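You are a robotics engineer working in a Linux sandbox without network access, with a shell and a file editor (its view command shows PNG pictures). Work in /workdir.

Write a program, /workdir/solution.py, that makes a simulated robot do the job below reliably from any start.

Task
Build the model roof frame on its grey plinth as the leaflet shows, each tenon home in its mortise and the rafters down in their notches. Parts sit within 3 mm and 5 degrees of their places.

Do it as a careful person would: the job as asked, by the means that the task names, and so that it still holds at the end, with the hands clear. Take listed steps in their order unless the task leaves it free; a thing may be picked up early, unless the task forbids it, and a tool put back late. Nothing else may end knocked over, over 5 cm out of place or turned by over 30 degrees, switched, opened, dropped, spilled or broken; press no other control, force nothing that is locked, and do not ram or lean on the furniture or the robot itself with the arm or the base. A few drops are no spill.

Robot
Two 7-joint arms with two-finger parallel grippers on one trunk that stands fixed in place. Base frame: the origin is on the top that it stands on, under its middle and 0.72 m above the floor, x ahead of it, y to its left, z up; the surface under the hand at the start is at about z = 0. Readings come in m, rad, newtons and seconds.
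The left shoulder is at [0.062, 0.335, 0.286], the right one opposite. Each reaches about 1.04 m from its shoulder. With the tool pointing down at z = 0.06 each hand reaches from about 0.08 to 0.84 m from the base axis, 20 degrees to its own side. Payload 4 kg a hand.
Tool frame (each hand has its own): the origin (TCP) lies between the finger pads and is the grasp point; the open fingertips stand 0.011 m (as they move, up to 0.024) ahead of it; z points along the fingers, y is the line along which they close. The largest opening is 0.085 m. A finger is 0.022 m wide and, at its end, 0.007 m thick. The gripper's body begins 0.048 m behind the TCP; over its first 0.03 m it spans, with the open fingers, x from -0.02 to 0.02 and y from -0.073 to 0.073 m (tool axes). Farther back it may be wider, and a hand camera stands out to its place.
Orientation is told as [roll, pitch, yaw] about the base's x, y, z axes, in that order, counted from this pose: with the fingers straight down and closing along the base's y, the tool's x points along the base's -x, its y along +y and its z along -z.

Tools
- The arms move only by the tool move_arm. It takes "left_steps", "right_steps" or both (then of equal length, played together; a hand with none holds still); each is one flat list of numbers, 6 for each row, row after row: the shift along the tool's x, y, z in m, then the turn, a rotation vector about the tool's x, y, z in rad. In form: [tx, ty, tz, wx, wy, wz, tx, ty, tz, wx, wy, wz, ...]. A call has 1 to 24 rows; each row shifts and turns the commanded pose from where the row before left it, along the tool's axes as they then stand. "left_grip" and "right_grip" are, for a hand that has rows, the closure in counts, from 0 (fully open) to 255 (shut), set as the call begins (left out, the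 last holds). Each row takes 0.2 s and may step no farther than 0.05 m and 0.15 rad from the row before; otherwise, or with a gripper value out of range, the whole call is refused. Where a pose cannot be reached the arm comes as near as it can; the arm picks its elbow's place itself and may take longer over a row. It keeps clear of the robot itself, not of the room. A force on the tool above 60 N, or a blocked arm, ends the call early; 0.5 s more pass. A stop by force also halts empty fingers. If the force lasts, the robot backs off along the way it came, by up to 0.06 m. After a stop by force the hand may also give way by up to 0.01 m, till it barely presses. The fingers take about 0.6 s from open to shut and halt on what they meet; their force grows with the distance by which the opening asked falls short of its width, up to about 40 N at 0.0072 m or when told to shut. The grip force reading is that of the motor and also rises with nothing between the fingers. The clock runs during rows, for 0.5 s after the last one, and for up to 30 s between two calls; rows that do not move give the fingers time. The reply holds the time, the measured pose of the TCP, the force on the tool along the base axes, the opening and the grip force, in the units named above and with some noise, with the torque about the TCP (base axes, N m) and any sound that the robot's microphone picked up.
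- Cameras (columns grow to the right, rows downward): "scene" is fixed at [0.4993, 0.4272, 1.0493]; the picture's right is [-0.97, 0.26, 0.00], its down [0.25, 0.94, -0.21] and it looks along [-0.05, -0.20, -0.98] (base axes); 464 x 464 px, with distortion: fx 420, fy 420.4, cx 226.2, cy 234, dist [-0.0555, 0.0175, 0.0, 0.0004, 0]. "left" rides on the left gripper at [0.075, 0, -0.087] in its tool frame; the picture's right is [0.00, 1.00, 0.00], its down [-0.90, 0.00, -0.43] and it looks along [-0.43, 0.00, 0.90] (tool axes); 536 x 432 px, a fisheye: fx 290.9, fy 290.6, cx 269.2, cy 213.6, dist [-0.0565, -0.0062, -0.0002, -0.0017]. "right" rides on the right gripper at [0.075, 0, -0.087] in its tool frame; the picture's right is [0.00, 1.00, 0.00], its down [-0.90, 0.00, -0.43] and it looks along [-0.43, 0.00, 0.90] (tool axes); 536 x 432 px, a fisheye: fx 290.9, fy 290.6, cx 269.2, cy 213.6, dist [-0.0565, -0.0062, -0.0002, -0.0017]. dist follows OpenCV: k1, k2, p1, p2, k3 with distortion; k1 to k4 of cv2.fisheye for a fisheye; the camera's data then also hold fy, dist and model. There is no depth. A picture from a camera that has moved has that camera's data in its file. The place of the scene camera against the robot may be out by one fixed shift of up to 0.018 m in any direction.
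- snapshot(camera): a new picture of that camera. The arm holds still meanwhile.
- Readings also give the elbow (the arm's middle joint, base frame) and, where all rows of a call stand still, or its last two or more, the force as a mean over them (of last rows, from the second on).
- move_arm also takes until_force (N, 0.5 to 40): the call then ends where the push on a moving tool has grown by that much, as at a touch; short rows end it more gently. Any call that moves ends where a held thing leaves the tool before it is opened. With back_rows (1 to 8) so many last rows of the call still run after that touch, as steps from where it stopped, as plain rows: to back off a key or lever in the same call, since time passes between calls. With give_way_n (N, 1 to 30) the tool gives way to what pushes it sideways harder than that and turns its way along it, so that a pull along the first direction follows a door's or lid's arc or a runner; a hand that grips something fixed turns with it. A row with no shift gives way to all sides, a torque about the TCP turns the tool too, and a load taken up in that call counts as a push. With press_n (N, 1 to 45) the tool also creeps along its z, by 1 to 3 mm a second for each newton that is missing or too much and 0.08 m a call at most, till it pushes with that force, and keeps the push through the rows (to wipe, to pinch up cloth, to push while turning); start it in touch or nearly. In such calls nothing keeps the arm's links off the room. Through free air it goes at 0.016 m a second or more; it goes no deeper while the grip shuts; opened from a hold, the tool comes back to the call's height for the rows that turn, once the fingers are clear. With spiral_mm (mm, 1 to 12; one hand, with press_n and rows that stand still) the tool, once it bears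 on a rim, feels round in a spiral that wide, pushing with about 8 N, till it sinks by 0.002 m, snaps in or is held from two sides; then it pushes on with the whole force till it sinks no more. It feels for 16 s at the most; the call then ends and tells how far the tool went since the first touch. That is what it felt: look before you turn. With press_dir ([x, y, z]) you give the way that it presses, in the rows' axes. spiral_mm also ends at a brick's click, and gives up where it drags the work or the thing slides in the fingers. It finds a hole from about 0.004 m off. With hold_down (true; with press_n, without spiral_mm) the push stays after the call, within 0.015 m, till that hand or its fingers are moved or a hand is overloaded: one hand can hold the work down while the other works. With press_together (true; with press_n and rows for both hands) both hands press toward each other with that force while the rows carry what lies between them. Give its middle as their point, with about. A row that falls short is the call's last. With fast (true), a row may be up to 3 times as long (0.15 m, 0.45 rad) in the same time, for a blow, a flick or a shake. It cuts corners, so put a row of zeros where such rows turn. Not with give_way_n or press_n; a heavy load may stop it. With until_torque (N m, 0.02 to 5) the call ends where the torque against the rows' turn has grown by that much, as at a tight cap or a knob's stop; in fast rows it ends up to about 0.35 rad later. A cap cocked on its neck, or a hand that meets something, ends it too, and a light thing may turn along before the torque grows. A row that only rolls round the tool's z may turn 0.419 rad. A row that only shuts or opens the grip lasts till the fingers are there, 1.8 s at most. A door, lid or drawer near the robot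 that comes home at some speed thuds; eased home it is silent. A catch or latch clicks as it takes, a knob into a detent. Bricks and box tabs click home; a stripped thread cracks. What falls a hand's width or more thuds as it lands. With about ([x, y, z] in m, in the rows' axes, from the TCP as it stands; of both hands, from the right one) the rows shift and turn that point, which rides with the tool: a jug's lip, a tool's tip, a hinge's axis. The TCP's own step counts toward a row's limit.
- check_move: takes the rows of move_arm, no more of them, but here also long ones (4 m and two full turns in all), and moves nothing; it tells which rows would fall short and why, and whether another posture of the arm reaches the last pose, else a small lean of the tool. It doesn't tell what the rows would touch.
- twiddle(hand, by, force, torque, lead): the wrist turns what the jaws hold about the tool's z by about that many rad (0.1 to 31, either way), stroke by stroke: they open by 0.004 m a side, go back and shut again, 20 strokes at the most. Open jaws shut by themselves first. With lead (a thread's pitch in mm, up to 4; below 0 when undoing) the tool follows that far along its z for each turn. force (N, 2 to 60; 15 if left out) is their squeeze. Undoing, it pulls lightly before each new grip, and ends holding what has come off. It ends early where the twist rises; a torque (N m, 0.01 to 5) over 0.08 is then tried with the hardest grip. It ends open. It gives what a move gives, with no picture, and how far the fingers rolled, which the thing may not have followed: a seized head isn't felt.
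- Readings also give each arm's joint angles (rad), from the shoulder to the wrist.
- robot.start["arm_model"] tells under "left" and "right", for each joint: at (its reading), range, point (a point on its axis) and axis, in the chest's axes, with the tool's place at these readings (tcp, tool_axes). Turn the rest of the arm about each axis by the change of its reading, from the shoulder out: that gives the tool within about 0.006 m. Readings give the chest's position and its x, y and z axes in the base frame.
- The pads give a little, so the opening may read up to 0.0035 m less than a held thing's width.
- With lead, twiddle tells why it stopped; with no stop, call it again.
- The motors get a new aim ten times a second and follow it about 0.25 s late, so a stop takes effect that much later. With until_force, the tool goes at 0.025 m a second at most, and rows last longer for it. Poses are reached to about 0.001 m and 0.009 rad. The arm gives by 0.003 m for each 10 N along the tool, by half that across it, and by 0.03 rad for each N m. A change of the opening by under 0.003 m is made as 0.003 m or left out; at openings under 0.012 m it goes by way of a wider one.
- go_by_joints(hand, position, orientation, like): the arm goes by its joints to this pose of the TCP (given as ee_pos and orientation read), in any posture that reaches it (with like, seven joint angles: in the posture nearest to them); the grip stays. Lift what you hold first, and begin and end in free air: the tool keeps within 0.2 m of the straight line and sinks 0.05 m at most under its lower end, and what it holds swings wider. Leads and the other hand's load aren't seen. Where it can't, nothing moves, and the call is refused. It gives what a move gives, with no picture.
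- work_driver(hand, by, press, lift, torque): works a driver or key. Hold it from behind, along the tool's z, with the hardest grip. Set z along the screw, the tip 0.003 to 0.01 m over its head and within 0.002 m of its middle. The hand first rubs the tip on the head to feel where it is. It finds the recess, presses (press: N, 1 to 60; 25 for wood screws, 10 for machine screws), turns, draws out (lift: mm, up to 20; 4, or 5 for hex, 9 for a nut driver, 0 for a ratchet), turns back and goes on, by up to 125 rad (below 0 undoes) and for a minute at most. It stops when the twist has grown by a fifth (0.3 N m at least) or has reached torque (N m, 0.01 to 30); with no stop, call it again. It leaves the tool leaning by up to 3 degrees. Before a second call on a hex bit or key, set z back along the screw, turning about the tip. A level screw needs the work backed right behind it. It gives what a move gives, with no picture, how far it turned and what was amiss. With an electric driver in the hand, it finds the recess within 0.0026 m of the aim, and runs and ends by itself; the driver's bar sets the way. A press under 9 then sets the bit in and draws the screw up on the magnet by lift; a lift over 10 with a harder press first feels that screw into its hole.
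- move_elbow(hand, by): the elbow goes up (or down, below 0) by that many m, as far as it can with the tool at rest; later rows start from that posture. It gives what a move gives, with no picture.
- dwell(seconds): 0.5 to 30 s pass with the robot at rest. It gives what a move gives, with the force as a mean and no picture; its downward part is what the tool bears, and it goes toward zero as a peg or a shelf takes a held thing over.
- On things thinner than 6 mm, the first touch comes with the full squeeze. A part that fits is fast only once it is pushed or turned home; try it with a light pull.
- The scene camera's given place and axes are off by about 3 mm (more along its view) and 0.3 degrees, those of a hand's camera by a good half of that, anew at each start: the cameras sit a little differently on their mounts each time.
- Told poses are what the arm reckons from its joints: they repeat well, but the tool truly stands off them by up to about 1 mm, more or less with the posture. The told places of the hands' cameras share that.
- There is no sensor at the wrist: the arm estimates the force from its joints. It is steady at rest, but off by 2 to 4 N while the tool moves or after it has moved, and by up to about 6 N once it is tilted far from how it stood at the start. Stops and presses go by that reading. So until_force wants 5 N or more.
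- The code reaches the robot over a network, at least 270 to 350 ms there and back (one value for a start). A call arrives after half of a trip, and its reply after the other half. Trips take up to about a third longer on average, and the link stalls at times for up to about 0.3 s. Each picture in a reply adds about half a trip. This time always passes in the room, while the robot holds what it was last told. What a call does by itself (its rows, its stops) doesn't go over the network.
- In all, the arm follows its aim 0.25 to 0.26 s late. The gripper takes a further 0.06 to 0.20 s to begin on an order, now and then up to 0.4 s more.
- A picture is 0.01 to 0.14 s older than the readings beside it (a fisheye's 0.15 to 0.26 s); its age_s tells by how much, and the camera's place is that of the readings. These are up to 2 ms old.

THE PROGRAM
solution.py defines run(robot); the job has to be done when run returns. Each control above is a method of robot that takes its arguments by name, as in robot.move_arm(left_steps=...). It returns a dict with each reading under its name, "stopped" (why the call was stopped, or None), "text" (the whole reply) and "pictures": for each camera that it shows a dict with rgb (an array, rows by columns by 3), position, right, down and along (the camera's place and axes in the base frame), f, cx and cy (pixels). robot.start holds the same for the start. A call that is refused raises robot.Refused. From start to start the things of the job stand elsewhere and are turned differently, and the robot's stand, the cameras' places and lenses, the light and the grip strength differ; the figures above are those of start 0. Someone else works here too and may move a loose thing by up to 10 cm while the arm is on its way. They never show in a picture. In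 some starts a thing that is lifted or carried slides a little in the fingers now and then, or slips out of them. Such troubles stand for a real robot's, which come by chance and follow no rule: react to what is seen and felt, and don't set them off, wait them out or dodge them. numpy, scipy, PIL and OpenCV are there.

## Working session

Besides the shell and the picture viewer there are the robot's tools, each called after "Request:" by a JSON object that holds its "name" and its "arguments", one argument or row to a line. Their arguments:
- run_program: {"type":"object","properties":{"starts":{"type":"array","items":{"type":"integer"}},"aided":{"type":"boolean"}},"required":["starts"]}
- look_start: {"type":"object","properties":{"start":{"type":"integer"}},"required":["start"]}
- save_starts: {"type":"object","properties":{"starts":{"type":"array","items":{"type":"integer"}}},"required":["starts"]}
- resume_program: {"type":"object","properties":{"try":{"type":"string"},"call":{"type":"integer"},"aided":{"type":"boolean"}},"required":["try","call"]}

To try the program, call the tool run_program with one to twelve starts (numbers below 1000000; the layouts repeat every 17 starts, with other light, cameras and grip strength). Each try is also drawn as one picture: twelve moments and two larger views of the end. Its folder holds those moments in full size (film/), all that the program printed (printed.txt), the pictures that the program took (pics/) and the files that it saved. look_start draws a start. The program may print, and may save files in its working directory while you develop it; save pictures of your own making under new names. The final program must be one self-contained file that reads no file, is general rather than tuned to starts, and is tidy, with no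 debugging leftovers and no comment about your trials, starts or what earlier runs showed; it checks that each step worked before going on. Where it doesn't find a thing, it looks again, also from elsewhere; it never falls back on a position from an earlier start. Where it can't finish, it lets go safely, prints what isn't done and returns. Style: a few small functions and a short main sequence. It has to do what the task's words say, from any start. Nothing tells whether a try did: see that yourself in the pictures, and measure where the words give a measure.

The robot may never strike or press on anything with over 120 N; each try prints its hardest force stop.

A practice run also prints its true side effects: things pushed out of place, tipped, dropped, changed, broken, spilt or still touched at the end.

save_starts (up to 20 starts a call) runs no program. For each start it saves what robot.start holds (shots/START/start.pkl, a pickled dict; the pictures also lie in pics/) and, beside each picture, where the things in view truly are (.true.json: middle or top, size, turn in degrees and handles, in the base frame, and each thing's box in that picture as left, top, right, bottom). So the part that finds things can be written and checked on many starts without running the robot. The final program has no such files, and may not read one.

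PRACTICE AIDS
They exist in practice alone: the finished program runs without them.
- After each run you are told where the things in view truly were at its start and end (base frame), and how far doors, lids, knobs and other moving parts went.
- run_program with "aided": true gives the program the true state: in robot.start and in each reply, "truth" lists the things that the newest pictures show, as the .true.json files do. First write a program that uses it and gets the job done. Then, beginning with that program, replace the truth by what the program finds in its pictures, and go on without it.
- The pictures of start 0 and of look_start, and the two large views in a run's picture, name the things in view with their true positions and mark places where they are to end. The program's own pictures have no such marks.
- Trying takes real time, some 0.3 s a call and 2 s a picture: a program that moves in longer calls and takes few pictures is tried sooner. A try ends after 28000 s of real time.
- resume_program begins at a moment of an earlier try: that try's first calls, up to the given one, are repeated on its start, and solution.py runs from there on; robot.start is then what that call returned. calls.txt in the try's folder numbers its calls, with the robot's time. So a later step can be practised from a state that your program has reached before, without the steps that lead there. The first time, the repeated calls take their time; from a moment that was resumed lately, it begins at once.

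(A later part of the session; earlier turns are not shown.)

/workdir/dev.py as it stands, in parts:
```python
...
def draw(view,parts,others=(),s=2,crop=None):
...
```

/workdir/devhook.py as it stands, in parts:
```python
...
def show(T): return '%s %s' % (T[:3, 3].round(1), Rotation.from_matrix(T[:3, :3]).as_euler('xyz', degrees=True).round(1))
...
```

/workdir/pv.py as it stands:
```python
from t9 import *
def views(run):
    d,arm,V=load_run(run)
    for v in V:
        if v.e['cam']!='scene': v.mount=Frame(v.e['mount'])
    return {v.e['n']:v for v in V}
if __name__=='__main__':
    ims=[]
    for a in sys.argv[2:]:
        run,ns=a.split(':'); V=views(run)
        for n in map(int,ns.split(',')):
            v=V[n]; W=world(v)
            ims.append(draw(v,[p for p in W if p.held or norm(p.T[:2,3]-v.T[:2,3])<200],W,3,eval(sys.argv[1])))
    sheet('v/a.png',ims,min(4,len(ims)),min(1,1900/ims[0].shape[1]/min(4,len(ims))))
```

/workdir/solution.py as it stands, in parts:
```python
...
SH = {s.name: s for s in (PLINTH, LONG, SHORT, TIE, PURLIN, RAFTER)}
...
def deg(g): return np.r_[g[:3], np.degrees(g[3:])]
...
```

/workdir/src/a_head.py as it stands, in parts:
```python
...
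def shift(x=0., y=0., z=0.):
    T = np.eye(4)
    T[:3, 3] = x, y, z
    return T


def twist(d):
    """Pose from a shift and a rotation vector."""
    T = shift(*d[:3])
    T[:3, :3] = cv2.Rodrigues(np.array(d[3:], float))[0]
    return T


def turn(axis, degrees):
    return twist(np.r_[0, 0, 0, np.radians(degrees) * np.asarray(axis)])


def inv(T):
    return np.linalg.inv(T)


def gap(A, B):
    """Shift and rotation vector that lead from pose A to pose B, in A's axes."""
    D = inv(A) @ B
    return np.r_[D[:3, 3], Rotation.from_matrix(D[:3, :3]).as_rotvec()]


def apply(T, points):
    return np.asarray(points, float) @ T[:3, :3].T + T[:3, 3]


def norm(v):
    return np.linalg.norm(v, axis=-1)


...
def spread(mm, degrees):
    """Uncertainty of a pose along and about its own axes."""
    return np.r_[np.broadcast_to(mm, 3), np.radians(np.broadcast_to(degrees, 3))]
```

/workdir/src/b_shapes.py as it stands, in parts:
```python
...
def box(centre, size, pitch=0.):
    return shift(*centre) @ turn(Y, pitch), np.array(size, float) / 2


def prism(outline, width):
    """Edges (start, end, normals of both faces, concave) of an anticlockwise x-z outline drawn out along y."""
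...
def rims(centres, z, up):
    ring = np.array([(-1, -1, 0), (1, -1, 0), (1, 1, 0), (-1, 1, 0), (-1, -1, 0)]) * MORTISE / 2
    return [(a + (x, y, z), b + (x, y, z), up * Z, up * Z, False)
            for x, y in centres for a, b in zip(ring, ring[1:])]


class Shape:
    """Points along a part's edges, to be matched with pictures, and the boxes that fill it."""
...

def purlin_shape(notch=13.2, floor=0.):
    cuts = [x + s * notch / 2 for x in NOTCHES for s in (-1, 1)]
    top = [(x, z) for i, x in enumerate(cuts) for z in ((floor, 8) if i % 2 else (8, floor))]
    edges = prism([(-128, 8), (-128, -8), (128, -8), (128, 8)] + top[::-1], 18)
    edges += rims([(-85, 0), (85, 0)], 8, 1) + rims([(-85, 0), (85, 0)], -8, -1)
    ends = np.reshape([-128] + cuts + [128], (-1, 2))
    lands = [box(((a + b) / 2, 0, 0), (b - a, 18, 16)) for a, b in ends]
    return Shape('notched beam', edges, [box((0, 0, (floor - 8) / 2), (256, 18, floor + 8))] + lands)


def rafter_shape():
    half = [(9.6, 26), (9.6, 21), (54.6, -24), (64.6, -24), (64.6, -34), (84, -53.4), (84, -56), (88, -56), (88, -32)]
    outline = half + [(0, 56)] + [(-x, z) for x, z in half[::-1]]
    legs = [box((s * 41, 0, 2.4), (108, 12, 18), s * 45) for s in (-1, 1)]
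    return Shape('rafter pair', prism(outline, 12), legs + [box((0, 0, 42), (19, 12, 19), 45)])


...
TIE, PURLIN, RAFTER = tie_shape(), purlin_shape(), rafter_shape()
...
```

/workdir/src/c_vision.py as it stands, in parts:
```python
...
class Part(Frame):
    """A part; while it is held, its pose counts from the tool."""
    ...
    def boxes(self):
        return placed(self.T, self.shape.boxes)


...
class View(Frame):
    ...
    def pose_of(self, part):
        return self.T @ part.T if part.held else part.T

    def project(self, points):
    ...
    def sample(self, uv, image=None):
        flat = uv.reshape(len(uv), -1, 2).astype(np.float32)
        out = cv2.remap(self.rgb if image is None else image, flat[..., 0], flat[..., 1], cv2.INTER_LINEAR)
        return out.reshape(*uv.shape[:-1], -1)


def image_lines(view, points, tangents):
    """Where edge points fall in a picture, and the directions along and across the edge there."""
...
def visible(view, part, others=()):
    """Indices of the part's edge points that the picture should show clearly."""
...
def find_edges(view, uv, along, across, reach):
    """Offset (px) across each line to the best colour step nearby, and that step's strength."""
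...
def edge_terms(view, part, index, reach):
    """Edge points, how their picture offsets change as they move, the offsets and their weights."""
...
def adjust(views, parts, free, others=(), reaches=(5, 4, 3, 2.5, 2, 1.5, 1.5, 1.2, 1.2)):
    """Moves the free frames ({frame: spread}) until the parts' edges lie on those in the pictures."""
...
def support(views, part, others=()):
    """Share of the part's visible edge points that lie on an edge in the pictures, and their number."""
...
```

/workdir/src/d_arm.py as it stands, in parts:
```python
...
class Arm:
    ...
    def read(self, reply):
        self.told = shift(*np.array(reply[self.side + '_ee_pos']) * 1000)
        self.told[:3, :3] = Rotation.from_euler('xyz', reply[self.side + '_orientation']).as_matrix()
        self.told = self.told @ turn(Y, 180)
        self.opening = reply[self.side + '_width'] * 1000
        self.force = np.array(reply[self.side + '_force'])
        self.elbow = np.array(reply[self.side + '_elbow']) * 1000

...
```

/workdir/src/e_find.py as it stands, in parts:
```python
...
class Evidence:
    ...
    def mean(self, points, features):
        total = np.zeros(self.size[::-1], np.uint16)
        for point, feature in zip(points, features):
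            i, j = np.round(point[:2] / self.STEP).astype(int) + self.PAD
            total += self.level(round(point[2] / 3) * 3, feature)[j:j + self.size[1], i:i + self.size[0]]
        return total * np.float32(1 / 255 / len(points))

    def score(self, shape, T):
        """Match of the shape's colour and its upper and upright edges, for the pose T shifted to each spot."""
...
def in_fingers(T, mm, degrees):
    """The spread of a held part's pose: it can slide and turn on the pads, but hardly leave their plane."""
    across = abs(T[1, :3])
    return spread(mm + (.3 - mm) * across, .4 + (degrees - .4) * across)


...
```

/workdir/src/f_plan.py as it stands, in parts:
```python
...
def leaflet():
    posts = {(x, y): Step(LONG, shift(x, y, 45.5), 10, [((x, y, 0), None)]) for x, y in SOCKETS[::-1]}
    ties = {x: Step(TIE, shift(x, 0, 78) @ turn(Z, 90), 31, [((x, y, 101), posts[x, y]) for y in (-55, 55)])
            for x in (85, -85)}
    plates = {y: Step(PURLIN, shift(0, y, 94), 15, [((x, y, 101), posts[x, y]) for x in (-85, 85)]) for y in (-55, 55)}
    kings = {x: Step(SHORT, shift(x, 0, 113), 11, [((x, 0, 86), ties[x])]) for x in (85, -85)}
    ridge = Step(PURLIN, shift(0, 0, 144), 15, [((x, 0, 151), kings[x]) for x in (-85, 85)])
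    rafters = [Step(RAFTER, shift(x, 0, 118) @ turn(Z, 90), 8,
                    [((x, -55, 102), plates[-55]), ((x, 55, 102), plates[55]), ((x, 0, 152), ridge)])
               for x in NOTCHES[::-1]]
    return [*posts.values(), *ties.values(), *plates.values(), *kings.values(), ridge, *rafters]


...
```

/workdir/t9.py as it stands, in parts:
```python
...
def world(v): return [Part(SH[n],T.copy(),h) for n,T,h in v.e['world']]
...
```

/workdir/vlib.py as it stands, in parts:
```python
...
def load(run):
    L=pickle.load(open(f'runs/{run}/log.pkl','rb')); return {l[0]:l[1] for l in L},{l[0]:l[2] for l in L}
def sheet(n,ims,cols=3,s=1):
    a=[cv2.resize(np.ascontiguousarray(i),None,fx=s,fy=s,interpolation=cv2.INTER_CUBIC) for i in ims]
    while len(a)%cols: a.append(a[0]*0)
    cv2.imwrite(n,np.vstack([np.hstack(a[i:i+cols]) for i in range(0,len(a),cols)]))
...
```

Request:
{"name": "resume_program", "arguments": {
  "try": "009_start4",
  "call": 15,
  "aided": true
}}

```text
start 4: the program ran to its end; ended at 102 s after 50 calls; force stops 0; side effects: none; picture: runs/011_start4/film.png
truly, at the start (base frame, m): model plinth middle [0.487, 0.175, 0.02], turned 177.0 degrees; long model post middle [0.287, 0.286, 0.067], turned 177.0 degrees; long model post middle [0.239, 0.288, 0.067], turned 177.0 degrees; long model post middle [0.191, 0.291, 0.067], turned 177.0 degrees; long model post middle [0.289, 0.334, 0.067], turned 177.0 degrees; model tie beam middle [0.587, 0.327, 0.017], turned -86.0 degrees; short model post middle [0.241, 0.336, 0.048], turned 177.0 degrees; model tie beam middle [0.421, 0.371, 0.009], turned -93.0 degrees; short model post middle [0.193, 0.339, 0.048], turned 177.0 degrees; notched model beam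 middle [0.703, 0.24, 0.017], turned 90.0 degrees; notched model beam middle [0.74, 0.188, 0.017], turned -93.0 degrees; notched model beam middle [0.887, 0.15, 0.008], turned 68.0 degrees; model rafter pair middle [0.303, 0.156, 0.067], turned 177.0 degrees; model rafter pair middle [0.257, 0.158, 0.067], turned 177.0 degrees; model rafter pair middle [0.212, 0.161, 0.067], turned 177.0 degrees; model rafter pair middle [0.166, 0.163, 0.067], turned 177.0 degrees
truly, at the end (base frame, m): model plinth middle [0.489, 0.167, 0.02], turned 177.0 degrees; long model post middle [0.287, 0.286, 0.067], turned 177.0 degrees; long model post middle [0.239, 0.288, 0.067], turned 177.0 degrees; long model post middle [0.191, 0.291, 0.067], turned 177.0 degrees; long model post middle [0.289, 0.334, 0.067], turned 177.0 degrees; model tie beam middle [0.587, 0.327, 0.017], turned -86.0 degrees; short model post middle [0.241, 0.336, 0.048], turned 177.0 degrees; model tie beam middle [0.421, 0.371, 0.009], turned -93.0 degrees; short model post middle [0.193, 0.339, 0.048], turned 177.0 degrees; notched model beam middle [0.483, 0.295, 0.017], turned 4.0 degrees; notched model beam middle [0.74, 0.188, 0.017], turned -93.0 degrees; notched model beam middle [0.887, 0.15, 0.008], turned 68.0 degrees; model rafter pair middle [0.492, 0.127, 0.037], turned 60.0 degrees; model rafter pair middle [0.257, 0.158, 0.067], turned 177.0 degrees; model rafter pair middle [0.212, 0.161, 0.067], turned 177.0 degrees; model rafter pair middle [0.166, 0.163, 0.067], turned 177.0 degrees
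  gripped 18.1 [-0.05  0.78  0.53 -0.04  0.08  0.17] [ 0.2  0.6 -0.2]
real 106 cpu 2 calls 65 pics 18
```

```bash
cd /workdir && cat runs/011_start4/debug.txt | cut -c1-250; python - <<'E'
from t9 import *
d=pickle.load(open('runs/011_start4/log.pkl','rb'))
ims=[e['pic']['rgb'][...,::-1] for e in d['log']]
print([e['n'] for e in d['log']])
sheet('v/a.png',ims[2:9]+ims[11:],4,.9)
E
```

```text
  pick [303.6 156.1  68.1] [-0.1  0.1 87.3] cost 0.0 [-0.  0. 63.] [ 0. -0.  0.] 12 12
  hover 0.92 98 [ 0.05 -0.27 -0.26 -0.28 -0.   -0.21]
  gripped 12.0 [-0.22  0.09 -0.06  0.05 -0.03 -0.22] [0.5 0.6 0.7]
  pick [703.8 239.7  19. ] [-0.6 -0.  90.1] cost 2.9 [ 0. -0. 19.] [  0.  -0. 180.] 18 5
  hover 0.89 196 [-0.26  0.   -0.56  0.2   0.05 -0.01]
  gripped 18.1 [-0.05  0.78  0.53 -0.04  0.08  0.17] [ 0.2  0.6 -0.2]
[17, 22, 28, 30, 32, 34, 36, 38, 40, 42, 47, 53, 55, 57, 59, 61, 63, 65]
```

View /workdir/v/a.png

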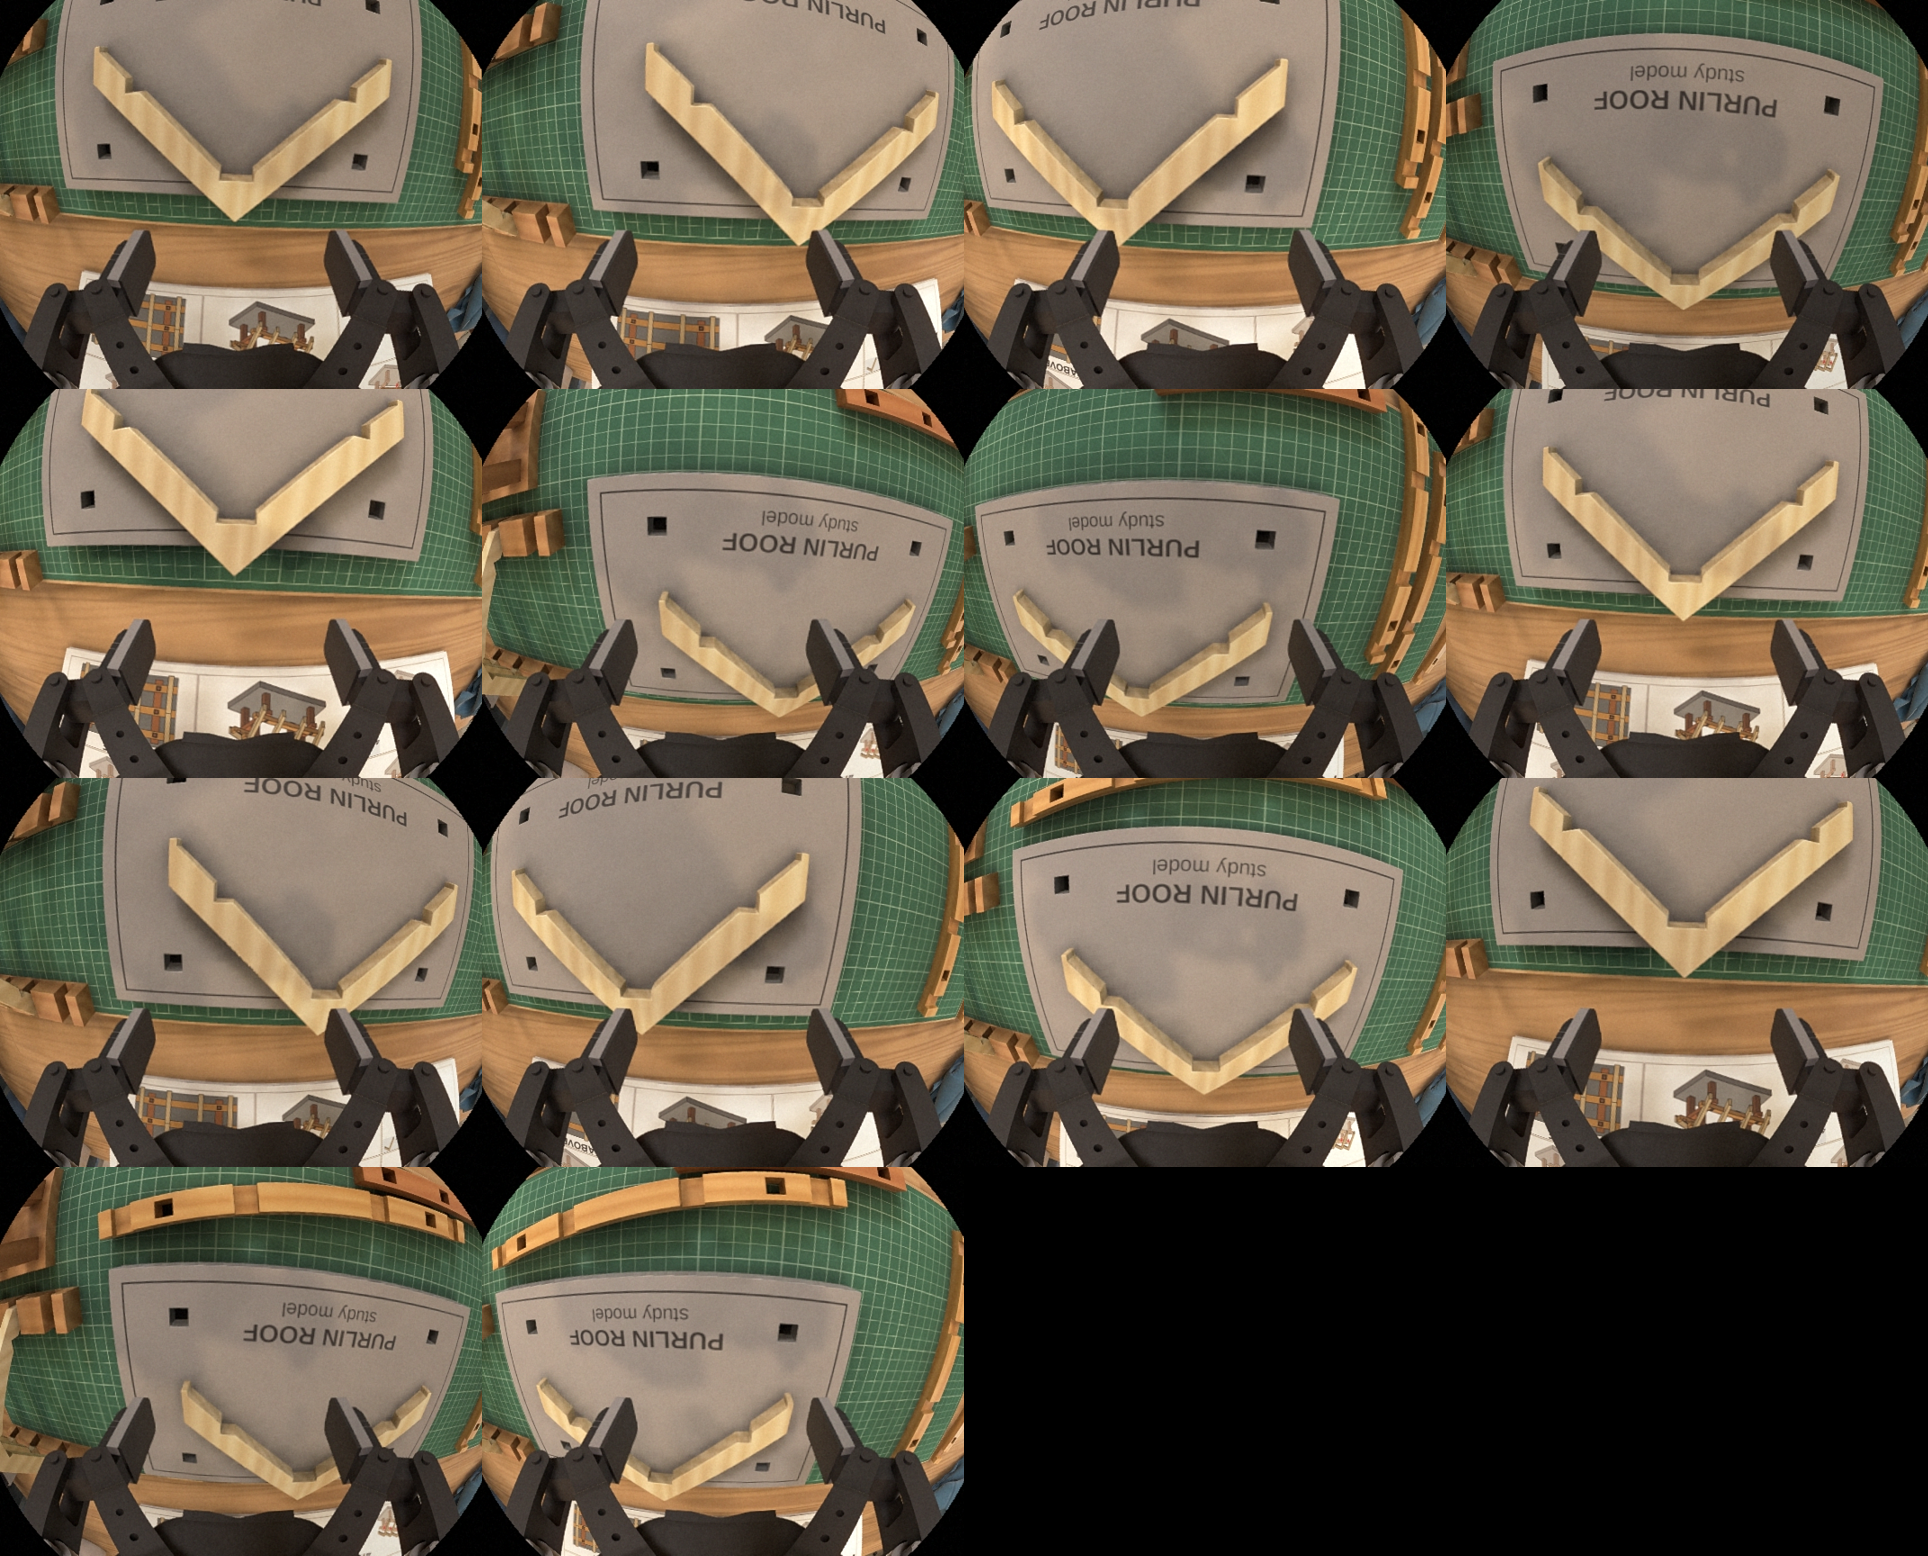

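```bash
cd /workdir && cat > t10.py <<'E'
from pv import *
from scipy.optimize import least_squares
V=views('011_start4')
vs=[V[n] for n in (28,30,32,34,36,38,40)]
P=world(vs[0])[0]
R=Part(RAFTER,shift(490,126+8,38.5)@turn(X,90))
print(show(R.T))
best=None
for dy in range(-12,13,3):
  for yaw in (-2,0,2):
    R.T=shift(490,134+dy,38.5)@turn(Z,yaw)@turn(X,90)
    adjust(vs[:3],[R],{R:spread(5,3)},[P],(8,6,5,4,3,2,2,1.5))
    s=support(vs,R,[P])
    if best is None or s[0]>best[0]: best=s[0],R.T.copy()
R.T=best[1]; print(best[0],show(R.T))
adjust(vs,[R,P],{R:spread(5,3),P:spread(5,1),**{v:spread(.5,.1) for v in vs}})
print(show(inv(P.T)@R.T))
v=vs[4]
T=R.T; face=6*np.sign(T[2,1])
ims=[]
for v in (vs[0],vs[4]):
    x,z=np.meshgrid(np.arange(-5,95,.1),np.arange(62,-62,-.1))
    im=v.sample(v.project(apply(T,np.stack([x,0*x+face,z],-1))))[...,::-1].astype(np.uint8).copy()
    im[::100,::3]=255; im[::3,50::100]=255
    im2=np.zeros_like(im)
    pts=RAFTER.points[abs(RAFTER.points[:,1]-face)<.01]
    for p in pts: cv2.circle(im,(int((p[0]+5)*10),int((62-p[2])*10)),2,(255,0,0),-1)
    ims.append(im)
sheet('v/a.png',ims,2,.9)
pickle.dump((R.T,[v.T for v in vs],P.T),open('v/r.pkl','wb'))
E
python t10.py
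```

```text
[490.  134.   38.5] [90.  0.  0.]
0.4893284 [489.87 132.7   39.11] [89.59 -0.91 -2.46]
[  4.71 -41.99   6.3 ] [89.44 -0.06  0.09]
```

View /workdir/v/a.png

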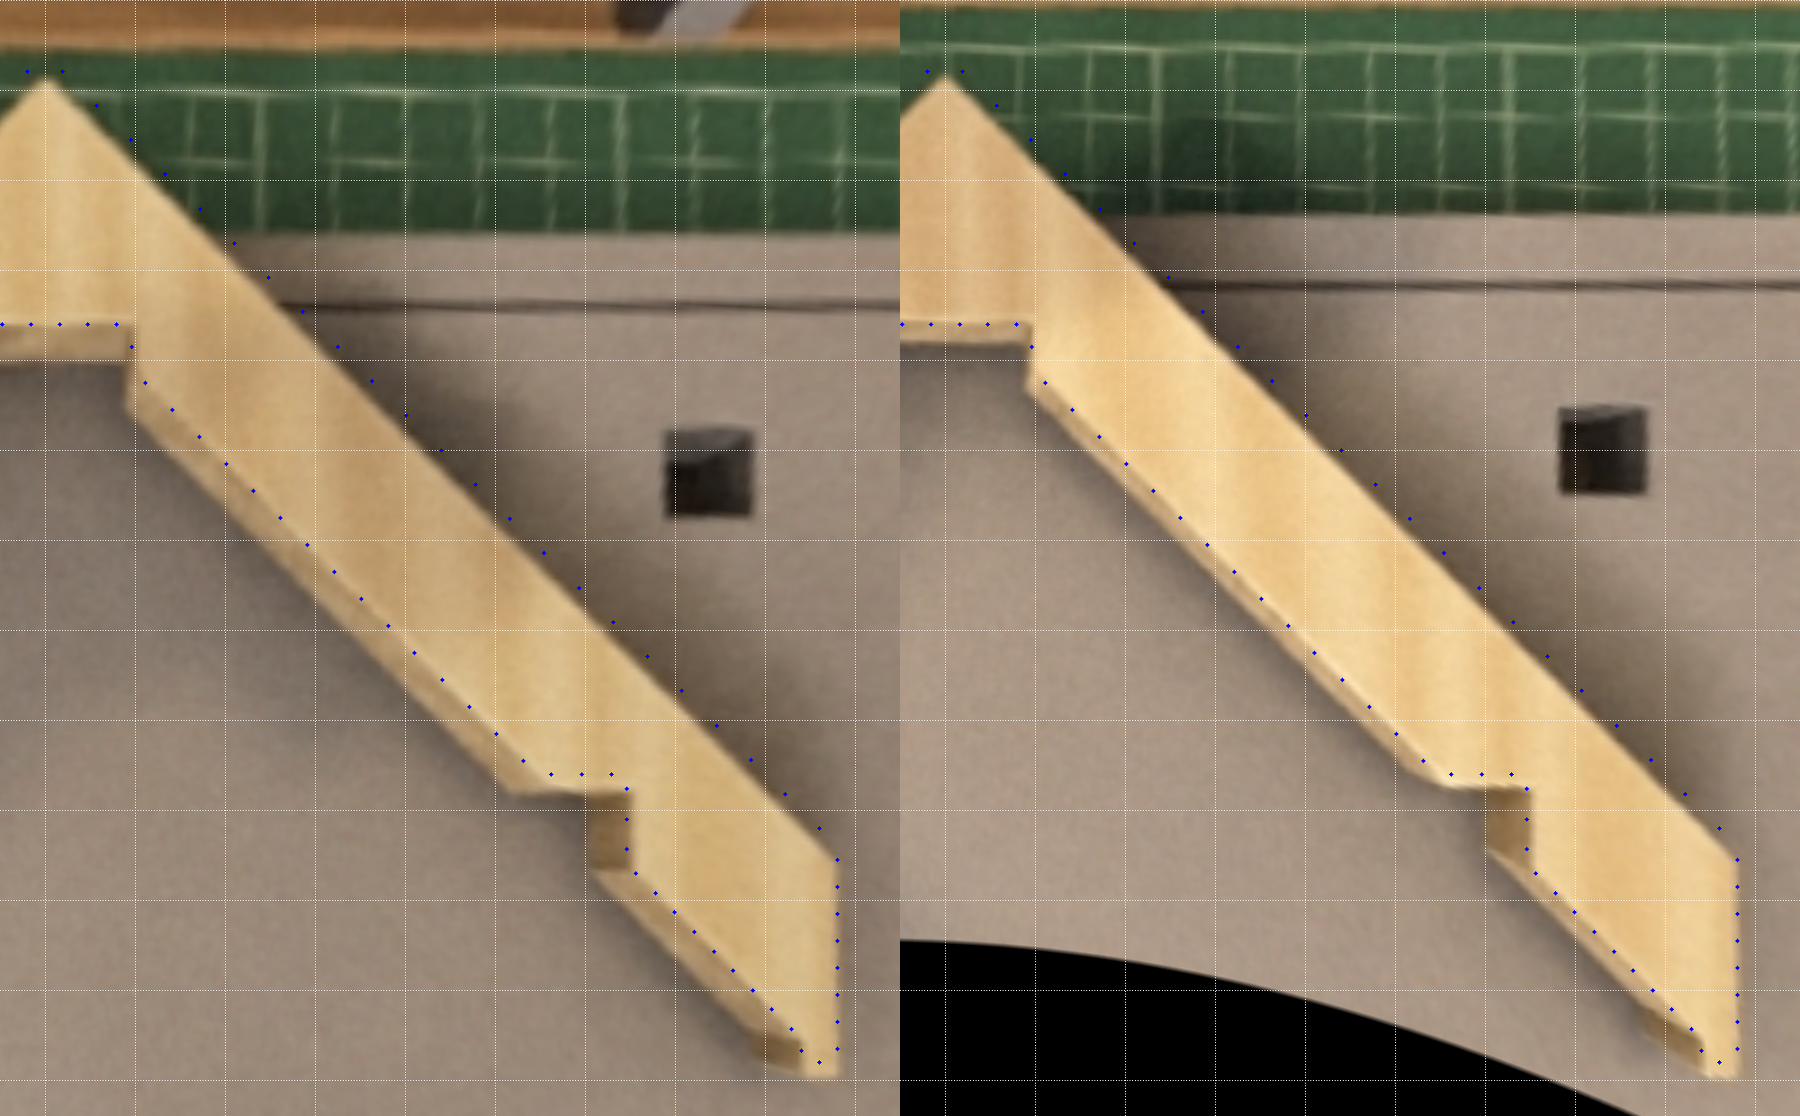

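```bash
cd /workdir && cat > t10.py <<'E'
from pv import *
V=views('011_start4')
def fit_params(make,p0,vs,part,others,frames,its=8):
    p=np.array(p0,float)
    for it in range(its):
        part.shape=make(p); reach=max(1.2,3-.4*it)
        adjust(vs,[part]+others,frames(),[],(reach,)*3)
        A=[];b=[]
        for v in vs:
            idx=visible(v,part,others)
            if not len(idx): continue
            pts,sl,off,w=edge_terms(v,part,idx,reach)
            J=[]
            for i in range(len(p)):
                q=p.copy(); q[i]+=1e-4; s=make(q)
                J.append(((apply(v.pose_of(part),s.points[idx])-pts)*sl).sum(1)/1e-4)
            T=v.pose_of(part)
            J=np.c_[np.array(J).T,sl,np.cross(pts-T[:3,3],sl)/100]
            A.append(J*np.sqrt(w)[:,None]); b.append(off*np.sqrt(w))
        A=np.vstack(A);b=np.concatenate(b)
        d=np.linalg.solve(A.T@A+.05*np.eye(A.shape[1]),A.T@b); p+=d[:len(p)]
        print(p, np.sqrt(np.mean(b**2)))
    part.shape=make(p); print(support(vs,part,others)); return p
if __name__=='__main__':
    vs=[V[n] for n in (28,30,32,34,36,38,40)]
    P=world(vs[0])[0]
    RT,VT,P.T=pickle.load(open('v/r.pkl','rb'))
    for v,T in zip(vs,VT): v.T=T
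    R=Part(RAFTER,RT@shift(0,0,-2))
    def make(p):
        a,zc,zc2,b,zs,c,zs2,d,zf,zb,e,ze,w=p
        half=[(a,zc),(a,zc2),(b,zs),(c,zs),(c,zs2),(d,zf),(d,zb),(e,zb),(e,ze)]
        outline=half+[(0,56)]+[(-x,z) for x,z in half[::-1]]
        return Shape('r',prism(outline,w),RAFTER.boxes[:0]+[box((s * 41, 0, 2.4), (100, 11, 14), s * 45) for s in (-1, 1)])
    fit_params(make,[9.7,28.1,22.1,55.6,-23.6,65.1,-32.5,84.2,-52,-55.9,88.1,-32.1,12.1],vs,R,[P],lambda:{R:spread(5,3),P:spread(5,1),**{v:spread(.5,.1) for v in vs}})
    print(show(inv(P.T)@R.T))
    def make2(p):
        n,fl,x1,x2,L,w,h,m=p
        cuts = [x + s * n / 2 for x in (-x2,-x1,x1,x2) for s in (-1, 1)]
        top = [(x, z) for i, x in enumerate(cuts) for z in ((fl, h) if i % 2 else (h, fl))]
        edges = prism([(-L, h), (-L, -h), (L, -h), (L, h)] + top[::-1], w)
        edges += rims([(-m, 0), (m, 0)], h, 1) + rims([(-m, 0), (m, 0)], -h, -1)
        return Shape('p',edges,PURLIN.boxes)
    V4=views('009_start4')
    for ns,k in (((171,173,175,177,179),-1),((186,188,193,213,215,229,231,233),0)):
        vs=[V4[n] for n in ns]; W=world(vs[0]); part=[p for p in W if p.shape is PURLIN and not p.held][0]
        print(show(part.T))
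        fit_params(make2,[13.21,.01,40.01,112.01,128.01,18.01,8.01,85],vs,part,[W[0]],lambda:{part:spread(2,1),**{v:spread(.5,.1) for v in vs}},4)
E
python t10.py
```

```text
[  9.86  27.97  22.1   55.87 -23.84  65.29 -32.91  84.23 -52.13 -56.01  87.95 -32.41  11.03] 0.28302834171702923
[  9.77  28.34  22.8   55.91 -23.49  65.32 -32.62  84.22 -51.7  -55.6   87.9  -31.85  11.11] 0.19213244370317553
[  9.74  28.37  22.93  55.92 -23.47  65.32 -32.6   84.21 -51.65 -55.56  87.88 -31.81  11.14] 0.15079688318699058
[  9.73  28.37  22.95  55.92 -23.47  65.31 -32.61  84.2  -51.65 -55.57  87.86 -31.8   11.14] 0.13444835095979962
[  9.73  28.37  22.95  55.92 -23.48  65.31 -32.61  84.19 -51.65 -55.58  87.85 -31.8   11.14] 0.11649260158651616
[  9.73  28.36  22.95  55.92 -23.48  65.31 -32.61  84.18 -51.65 -55.58  87.85 -31.8   11.14] 0.10567822278480878
[  9.73  28.36  22.94  55.92 -23.48  65.3  -32.61  84.18 -51.65 -55.59  87.85 -31.81  11.14] 0.10556389337115847
[  9.73  28.36  22.94  55.91 -23.48  65.3  -32.61  84.17 -51.65 -55.59  87.84 -31.81  11.14] 0.10549688668561412
(np.float32(0.95327115), 1358)
[  4.72 -39.94   6.39] [89.98 -0.03  0.11]
[484.86 119.88 126.42] [ 0.05 -0.1  -3.16]
[ 13.44   0.42  40.04 112.13 128.04  17.86   7.94  85.07] 0.2434826186997278
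[ 13.5    0.85  40.06 112.16 128.01  17.81   7.92  85.08] 0.1998281189128379
[ 13.52   1.11  40.08 112.15 128.    17.8    7.9   85.09] 0.17526932591031796
[ 13.52   1.22  40.09 112.14 127.96  17.81   7.89  85.09] 0.15292189912708004
(np.float32(0.9119749), 640)
[484.86 119.88 126.42] [ 0.05 -0.1  -3.16]
[ 13.26   0.66  40.06 112.14 128.08  17.94   7.83  85.14] 0.21304183704632426
[ 13.23   1.16  40.09 112.13 128.09  17.94   7.81  85.14] 0.18016299499640923
[ 13.21   1.37  40.08 112.14 128.09  17.95   7.79  85.14] 0.1600840321069788
[ 13.21   1.44  40.07 112.16 128.1   17.96   7.78  85.14] 0.13934541320043323
(np.float32(0.8670172), 628)
```

```bash
cd /workdir && sed -i 's/return Shape(.r.,prism(outline,w)/return Shape("r",prism(outline,12)/; s/\[13.21,.01,40.01/[13.21,2.3,40.01/; s/for v in vs}},4)/for v in vs}},7)/' t10.py && python t10.py | awk 'NR>=8' ; python - <<'E'
from pv import *
V=views('009_start4')
v=V[233]; W=world(v)
cv2.imwrite('v/a.png',draw(v,W[:12]+[W[-1]],W,3))
E
```

```text
[  9.75  28.43  23.16  55.99 -23.34  65.35 -32.43  84.26 -51.52 -55.4   87.91 -31.68  12.1 ] 0.11027956602894566
(np.float32(0.9074593), 1372)
[  4.72 -39.84   5.98] [89.8  -0.05  0.11]
[484.86 119.88 126.42] [ 0.05 -0.1  -3.16]
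[ 13.32   2.15  40.04 112.07 128.1   17.84   7.98  85.06] 0.23996220104450414
[ 13.37   2.06  40.04 112.08 128.07  17.81   7.95  85.07] 0.20816700550926845
[ 13.41   1.98  40.05 112.1  127.98  17.81   7.92  85.07] 0.18497295674392397
[ 13.45   1.98  40.07 112.1  127.93  17.83   7.88  85.07] 0.15856824361427488
[ 13.47   1.96  40.08 112.09 127.92  17.84   7.87  85.07] 0.13048278156572807
[ 13.48   1.93  40.08 112.08 127.89  17.84   7.85  85.07] 0.11509300020889936
[ 13.48   1.91  40.09 112.07 127.86  17.85   7.84  85.07] 0.11501807215680228
(np.float32(0.9020051), 536)
[484.86 119.88 126.42] [ 0.05 -0.1  -3.16]
[ 13.2    1.95  40.03 112.19 128.14  17.91   7.87  85.16] 0.20736509017346613
[ 13.21   1.72  40.05 112.21 128.14  17.9    7.87  85.22] 0.17137742988718205
[ 13.21   1.62  40.06 112.22 128.16  17.91   7.87  85.26] 0.15447155408174357
[ 13.21   1.55  40.07 112.23 128.16  17.92   7.85  85.28] 0.1351261053336727
[ 13.21   1.52  40.07 112.23 128.16  17.93   7.83  85.29] 0.11330217918100537
[ 13.19   1.51  40.07 112.21 128.18  17.95   7.81  85.29] 0.09965195837488526
[ 13.19   1.5   40.07 112.2  128.19  17.96   7.8   85.29] 0.1000931059630837
(np.float32(0.85469776), 630)
```

View /workdir/v/a.png

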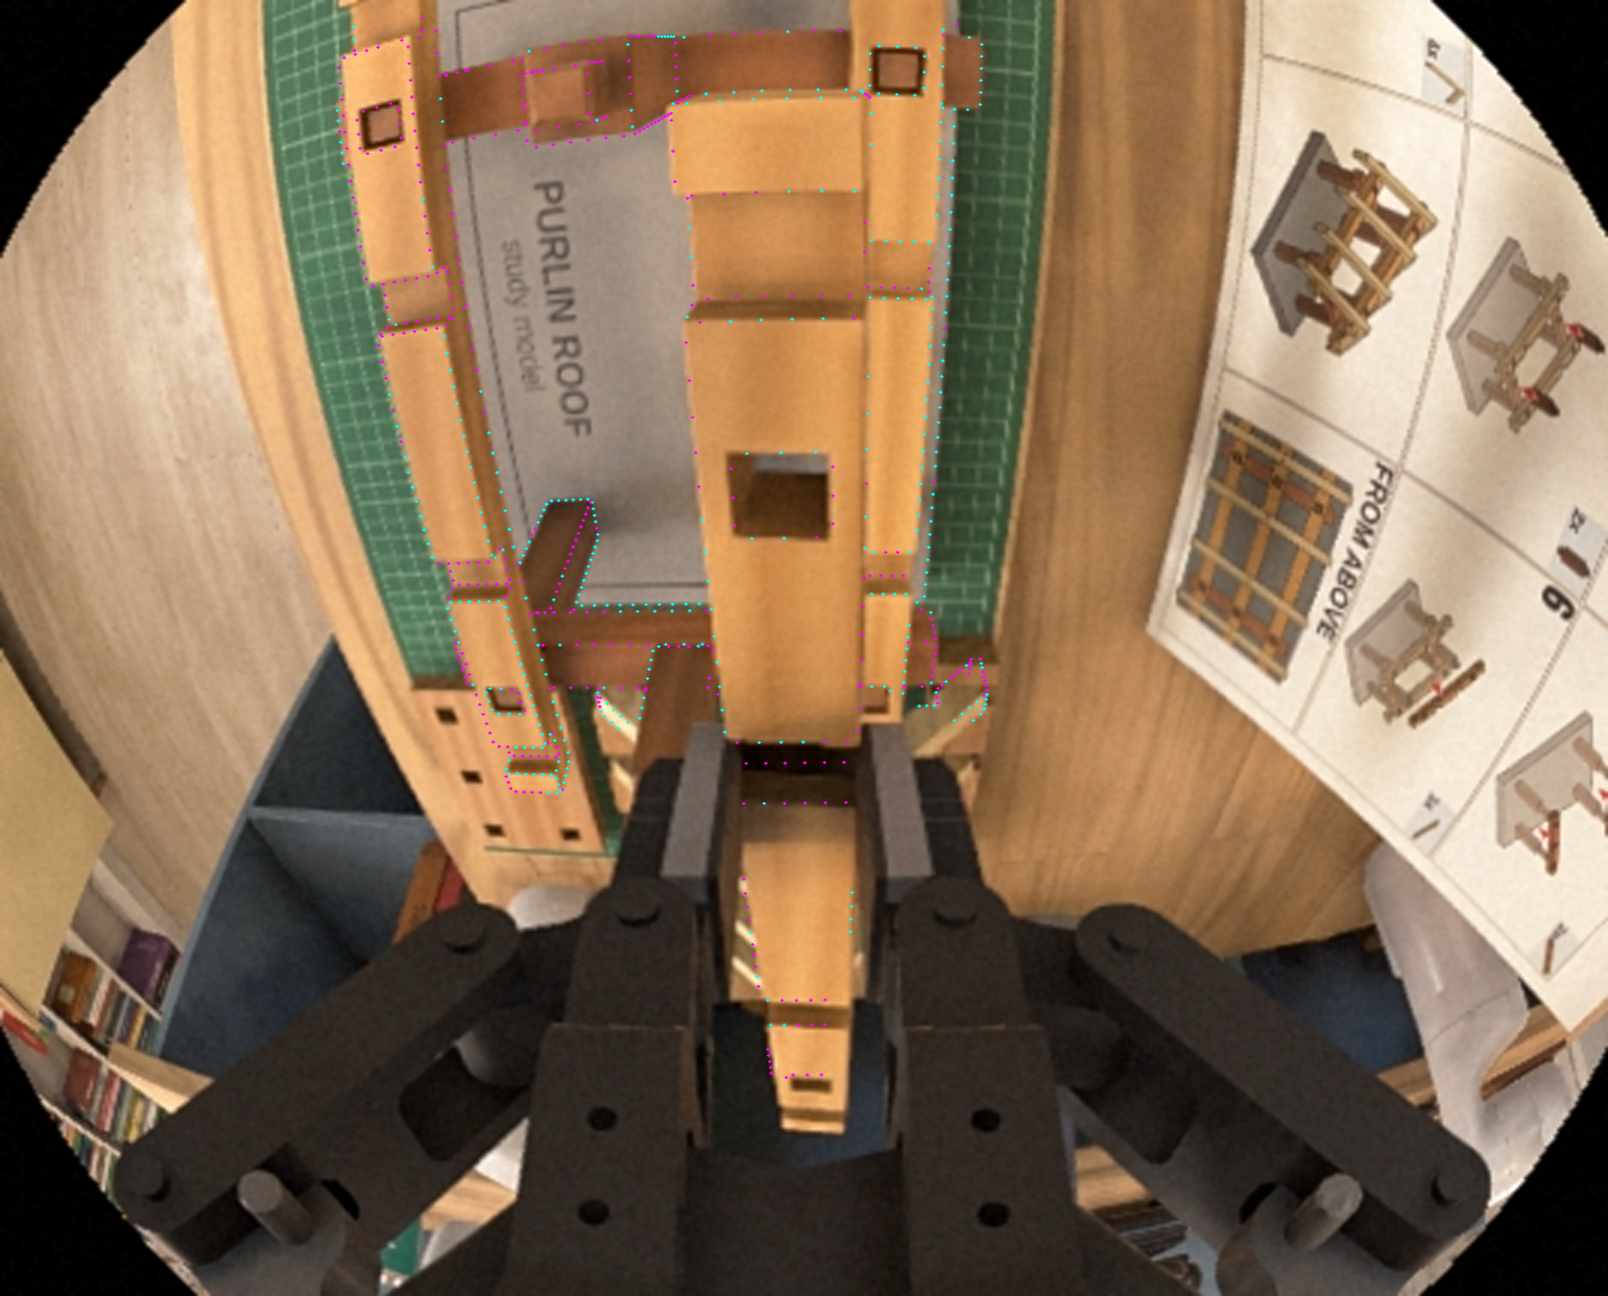

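```bash
cd /workdir && python - <<'E'
import re
def sub(f,a,b):
    s=open(f).read(); assert a in s,(f,a); open(f,'w').write(s.replace(a,b))
sub('src/b_shapes.py','def purlin_shape(notch=13.2, floor=0.):','def purlin_shape(notch=13.2, floor=2.):')
sub('src/b_shapes.py','''    half = [(9.6, 26), (9.6, 21), (54.6, -24), (64.6, -24), (64.6, -34), (84, -53.4), (84, -56), (88, -56), (88, -32)]
''','''    half = [(9.8, 28.4), (9.8, 23), (56, -23.5), (65.3, -23.5), (65.3, -32.6), (84.2, -51.6), (84.2, -55.6),
            (88, -55.6), (88, -31.9)]
''')
sub('src/b_shapes.py','''legs = [box((s * 41, 0, 2.4), (108, 12, 18), s * 45) for s in (-1, 1)]''','''legs = [box((s * 41, 0, 3.4), (108, 12, 16.4), s * 45) for s in (-1, 1)]
    legs += [box((s * 81, 0, -36), (14, 12, 20)) for s in (-1, 1)]''')
sub('src/f_plan.py','shift(x, 0, 113), 11,','shift(x, 0, 112), 12,')
sub('src/f_plan.py','shift(0, 0, 144), 15, [((x, 0, 151)','shift(0, 0, 146), 12, [((x, 0, 150)')
sub('src/f_plan.py','shift(x, 0, 118) @ turn(Z, 90), 8,','shift(x, 0, 119.5) @ turn(Z, 90), 6,')
sub('src/f_plan.py','((x, 0, 152), ridge)','((x, 0, 154), ridge)')
E
cat > t11.py <<'E'
# benchmark of in-hand tracking
from pv import *
import os
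def holds(run,limit=999):
    V=views(run); out=[]; cur=[]
    for n in sorted(V):
        v=V[n]
        if n>limit or not v.e['world']: continue
        W=world(v); h=W[-1] if W and W[-1].held else None
        if h and v.e['read']['left_width']>.009: cur.append((v,W))
        elif cur: out.append(cur); cur=[]
    if cur: out.append(cur)
    return out
def reference(hold):
    vs=[v for v,W in hold[:8]]; best=None
    for v,W in hold[:8]:
        part=Part(W[-1].shape,W[-1].T.copy(),True)
        adjust(vs,[part],{part:in_fingers(part.T,2,3)})
        s=support(vs,part)[0]
        if best is None or s>best[0]: best=s,part.T
    return best
if __name__=='__main__':
    data=[]
    for a in sys.argv[1:]:
        run,_,lim=a.partition(':')
        for h in holds(run,int(lim or 999)):
            s,T=reference(h); p0=h[0][1][-1]
            print(run,[v.e['n'] for v,W in h][:8],p0.shape.name,'%.2f'%s,deg(gap(inv(p0.T),inv(T))),np.array([support([v],Part(p0.shape,T,True))[0] for v,W in h[:8]]))
            data.append((run,[v.e['n'] for v,W in h][:8],p0.shape.name,p0.T,T))
    pickle.dump(data,open('v/holds.pkl','wb'))
E
python t11.py 009_start4 009_start0 008_start0:125 008_start2:40 010_start4 2>&1 | cut -c1-220
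```

```text
009_start4 [22, 24, 26, 28] long post 0.84 [-0.18 -0.25  1.47  0.08 -0.47 -0.01] [0.8  0.87 0.84 0.87]
009_start4 [38, 40, 42, 44] long post 0.94 [-0.03 -0.53  0.45 -0.7   0.06 -0.13] [0.92 0.98 0.93 0.94]
009_start4 [54, 56, 58, 60] long post 0.83 [ 0.11 -0.49  0.27 -0.49 -0.17  0.05] [0.86 0.88 0.77 0.82]
009_start4 [70, 72, 74, 76] long post 0.89 [ 1.82 -0.38  0.39 -0.27 -1.22  0.01] [0.94 0.94 0.84 0.84]
009_start4 [86, 88, 90, 92, 94, 96, 98] tie beam 0.93 [-0.01 -0.09  0.08  0.07  0.09 -0.15] [0.97 0.95 0.95 0.92 0.92 0.98 0.82]
009_start4 [108, 111] tie beam 0.91 [-0.24 -0.23 -0.09 -0.06  0.41 -0.11] [0.82 1.  ]
009_start4 [125, 127, 130, 132, 134, 136, 138] tie beam 0.93 [ 0.15 -0.21  0.13 -0.06  0.15 -0.15] [0.98 0.94 0.98 0.92 0.95 0.89 0.84]
009_start4 [149, 151, 153, 155, 157, 159, 161] notched beam 0.94 [-0.33 -0.22 -0.27 -0.21  0.16 -0.13] [0.93 0.96 0.96 0.95 0.95 0.93 0.89]
009_start4 [171, 173, 175, 177, 179, 181, 183] notched beam 0.93 [ 0.01 -0.24  0.3  -0.04  0.17 -0.03] [0.93 0.93 0.9  0.95 0.96 0.95 0.91]
009_start4 [193, 195, 197, 199, 201, 203] short post 0.77 [ 0.35 -0.44  0.62 -0.29 -0.74  0.02] [0.86 0.8  0.68 0.74 0.76 0.77]
009_start4 [213, 215, 217, 219] short post 0.82 [ 0.74 -0.42 -0.91 -0.14 -1.46 -0.18] [0.98 0.82 0.74 0.74]
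009_start4 [229, 231, 233, 235, 237, 239, 241, 243] notched beam 0.53 [0.36 0.06 0.71 0.28 0.79 0.21] [0.41 0.5  0.48 0.49 0.41 0.43 0.76 0.78]
009_start0 [22, 24, 26, 28] long post 0.91 [ 0.25 -0.27 -0.64 -0.   -0.76  0.01] [0.87 0.93 0.94 0.89]
009_start0 [38, 40, 42, 44, 46, 48, 50, 52] long post 0.79 [ 2.36 -0.02 -0.53  0.63 -4.65 -0.09] [0.62 0.76 0.84 0.83 0.85 0.84 0.84 0.73]
009_start0 [96, 98, 100, 102] long post 0.84 [-0.82 -0.15  0.76  0.38  0.07 -0.17] [0.85 0.87 0.8  0.84]
008_start0 [23, 25, 27, 29, 31, 34] long post 0.83 [-0.48 -0.32  0.64  0.29  0.29 -0.13] [0.82 0.86 0.87 0.86 0.76 0.83]
008_start0 [46, 48, 50, 52, 55] long post 0.90 [-0.21 -0.6   0.01 -0.66 -0.12  0.16] [0.89 0.91 0.91 0.91 0.89]
008_start0 [67, 69, 71, 73, 76] long post 0.89 [-0.05 -0.25  0.76  0.5  -0.52  0.05] [0.94 0.92 0.94 0.79 0.88]
008_start0 [88, 90, 92, 94, 96, 98, 101] long post 0.91 [ 0.94 -0.15  0.78  0.62 -0.97  0.02] [0.96 0.96 0.93 0.92 0.95 0.81 0.84]
008_start0 [113, 115, 117, 119, 121, 123, 125] tie beam 0.95 [-0.24 -0.18 -0.2   0.07 -0.02  0.11] [0.97 0.92 0.99 0.99 0.95 0.99 0.85]
008_start2 [23, 25, 27, 29, 31, 33, 35, 37] long post 0.85 [ 0.42 -0.31  0.62  0.04 -0.68 -0.21] [0.8  0.83 0.83 0.85 0.87 0.87 0.85 0.89]
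010_start4 [22, 24, 26, 28, 30] rafter pair 0.51 [ 2.1  -0.21 -0.9   0.13 -0.44  0.16] [1.   0.91 0.37 0.09 0.18]
010_start4 [43, 45, 47, 49, 51] notched beam 0.50 [ 0.14 -0.34  0.59 -0.2   0.11 -0.08] [0.97 0.93 0.14 0.22 0.25]
010_start4 [63] short post 0.75 [ 0.39 -0.2  -0.68  0.04  0.8  -0.12] [0.75]
```

```bash
cd /workdir && cat > t12.py <<'E'
from t11 import *
import time
data=[d for d in pickle.load(open('v/holds.pkl','rb')) if not d[0].startswith('010') and d[1][0]!=229]
VV={r:views(r) for r in {d[0] for d in data}}
def hits(view,part,others):
    index=visible(view,part,others)
    if not len(index): return index,np.zeros(0)
    T=view.pose_of(part)
    lines=image_lines(view,apply(T,part.shape.points[index]),part.shape.tangents[index]@T[:3,:3].T)
    offset,strength=find_edges(view,*lines[:3],1.2)
    return index,np.clip((strength-5)/10,0,1)*(abs(offset)<.8)
def score_plain(view,part,others): return support([view],part,others)[0]
def score_cross(view,part,others):
    i,h=hits(view,part,others)
    if not len(i): return 0
    c=abs(part.shape.tangents[i]@part.T[1,:3])>.9
    return .5*(h[c].sum()/(c.sum()+1)+h[~c].sum()/((~c).sum()+1))
def make(score,bonus,starts,brk,loose=(3,4)):
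    def feel(view,part,others):
        before=part.T; fits=[]
        for slid,tipped in [(0,0)]+starts:
            part.T=shift(0,0,slid+12)@turn(Y,tipped)@shift(0,0,-12)@before
            adjust([view],[part],{part:in_fingers(part.T,*(loose if fits else (.3,.4)))},others)
            fits.append((score(view,part,others)+bonus*(not fits),part.T))
            if len(fits)==2 and max(f[0] for f in fits)>brk: break
        s,part.T=max(fits,key=lambda f:f[0]); return s
    return feel
S=list(itertools.product((0,4,9),(0,-5,5,-12,12)))
def bench(name,feel,N=2):
    rng=np.random.default_rng(0); res={}; t=time.time(); cnt=0
    for run,ns,nm,T0,Tr in data:
        for k,n in enumerate(ns[:4]):
            v=VV[run][n]; W=world(v)[:-1]
            for j in range(N+1):
                if j==0: pr=Tr@twist(np.r_[rng.normal(0,.3,3),0,0,0])
                else: pr=inv(shift(rng.uniform(-2,2),0,rng.uniform(0,7)+12)@turn(Y,rng.uniform(-8,8))@shift(0,0,-12))@Tr
                part=Part(SH[nm],pr,True); feel(v,part,W+[part]); cnt+=1
                p=np.array([part.shape.low*(1,0,1),part.shape.high*(1,0,-1)])*((.66,0,1) if 'beam' in nm else (0,0,1))
                e=apply(part.T,p)-apply(Tr,p); e=norm(e).max()
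                res.setdefault((nm[-4:],k==0,j>0),[]).append(e)
    print(name,'%.2fs'%((time.time()-t)/cnt))
    for key in sorted(res): r=np.array(res[key]); print('   ',key,len(r),'med %.2f  >1.5: %d  >3: %d'%(np.median(r),(r>1.5).sum(),(r>3).sum()))
if __name__=='__main__':
    if sys.argv[1]=='0':
        bench('old',make(score_plain,.08,S,.75))
        bench('plain full',make(score_plain,.08,S,2))
    else:
        bench('cross brk',make(score_cross,.08,S,.75))
        bench('cross full',make(score_cross,.08,S,2))
E
export OMP_NUM_THREADS=1; python t12.py 0 > v/o0 & python t12.py 1 > v/o1; wait; cat v/o0 v/o1
```

```text
bash:  2982 Killed                     python t12.py 1 > v/o1
```

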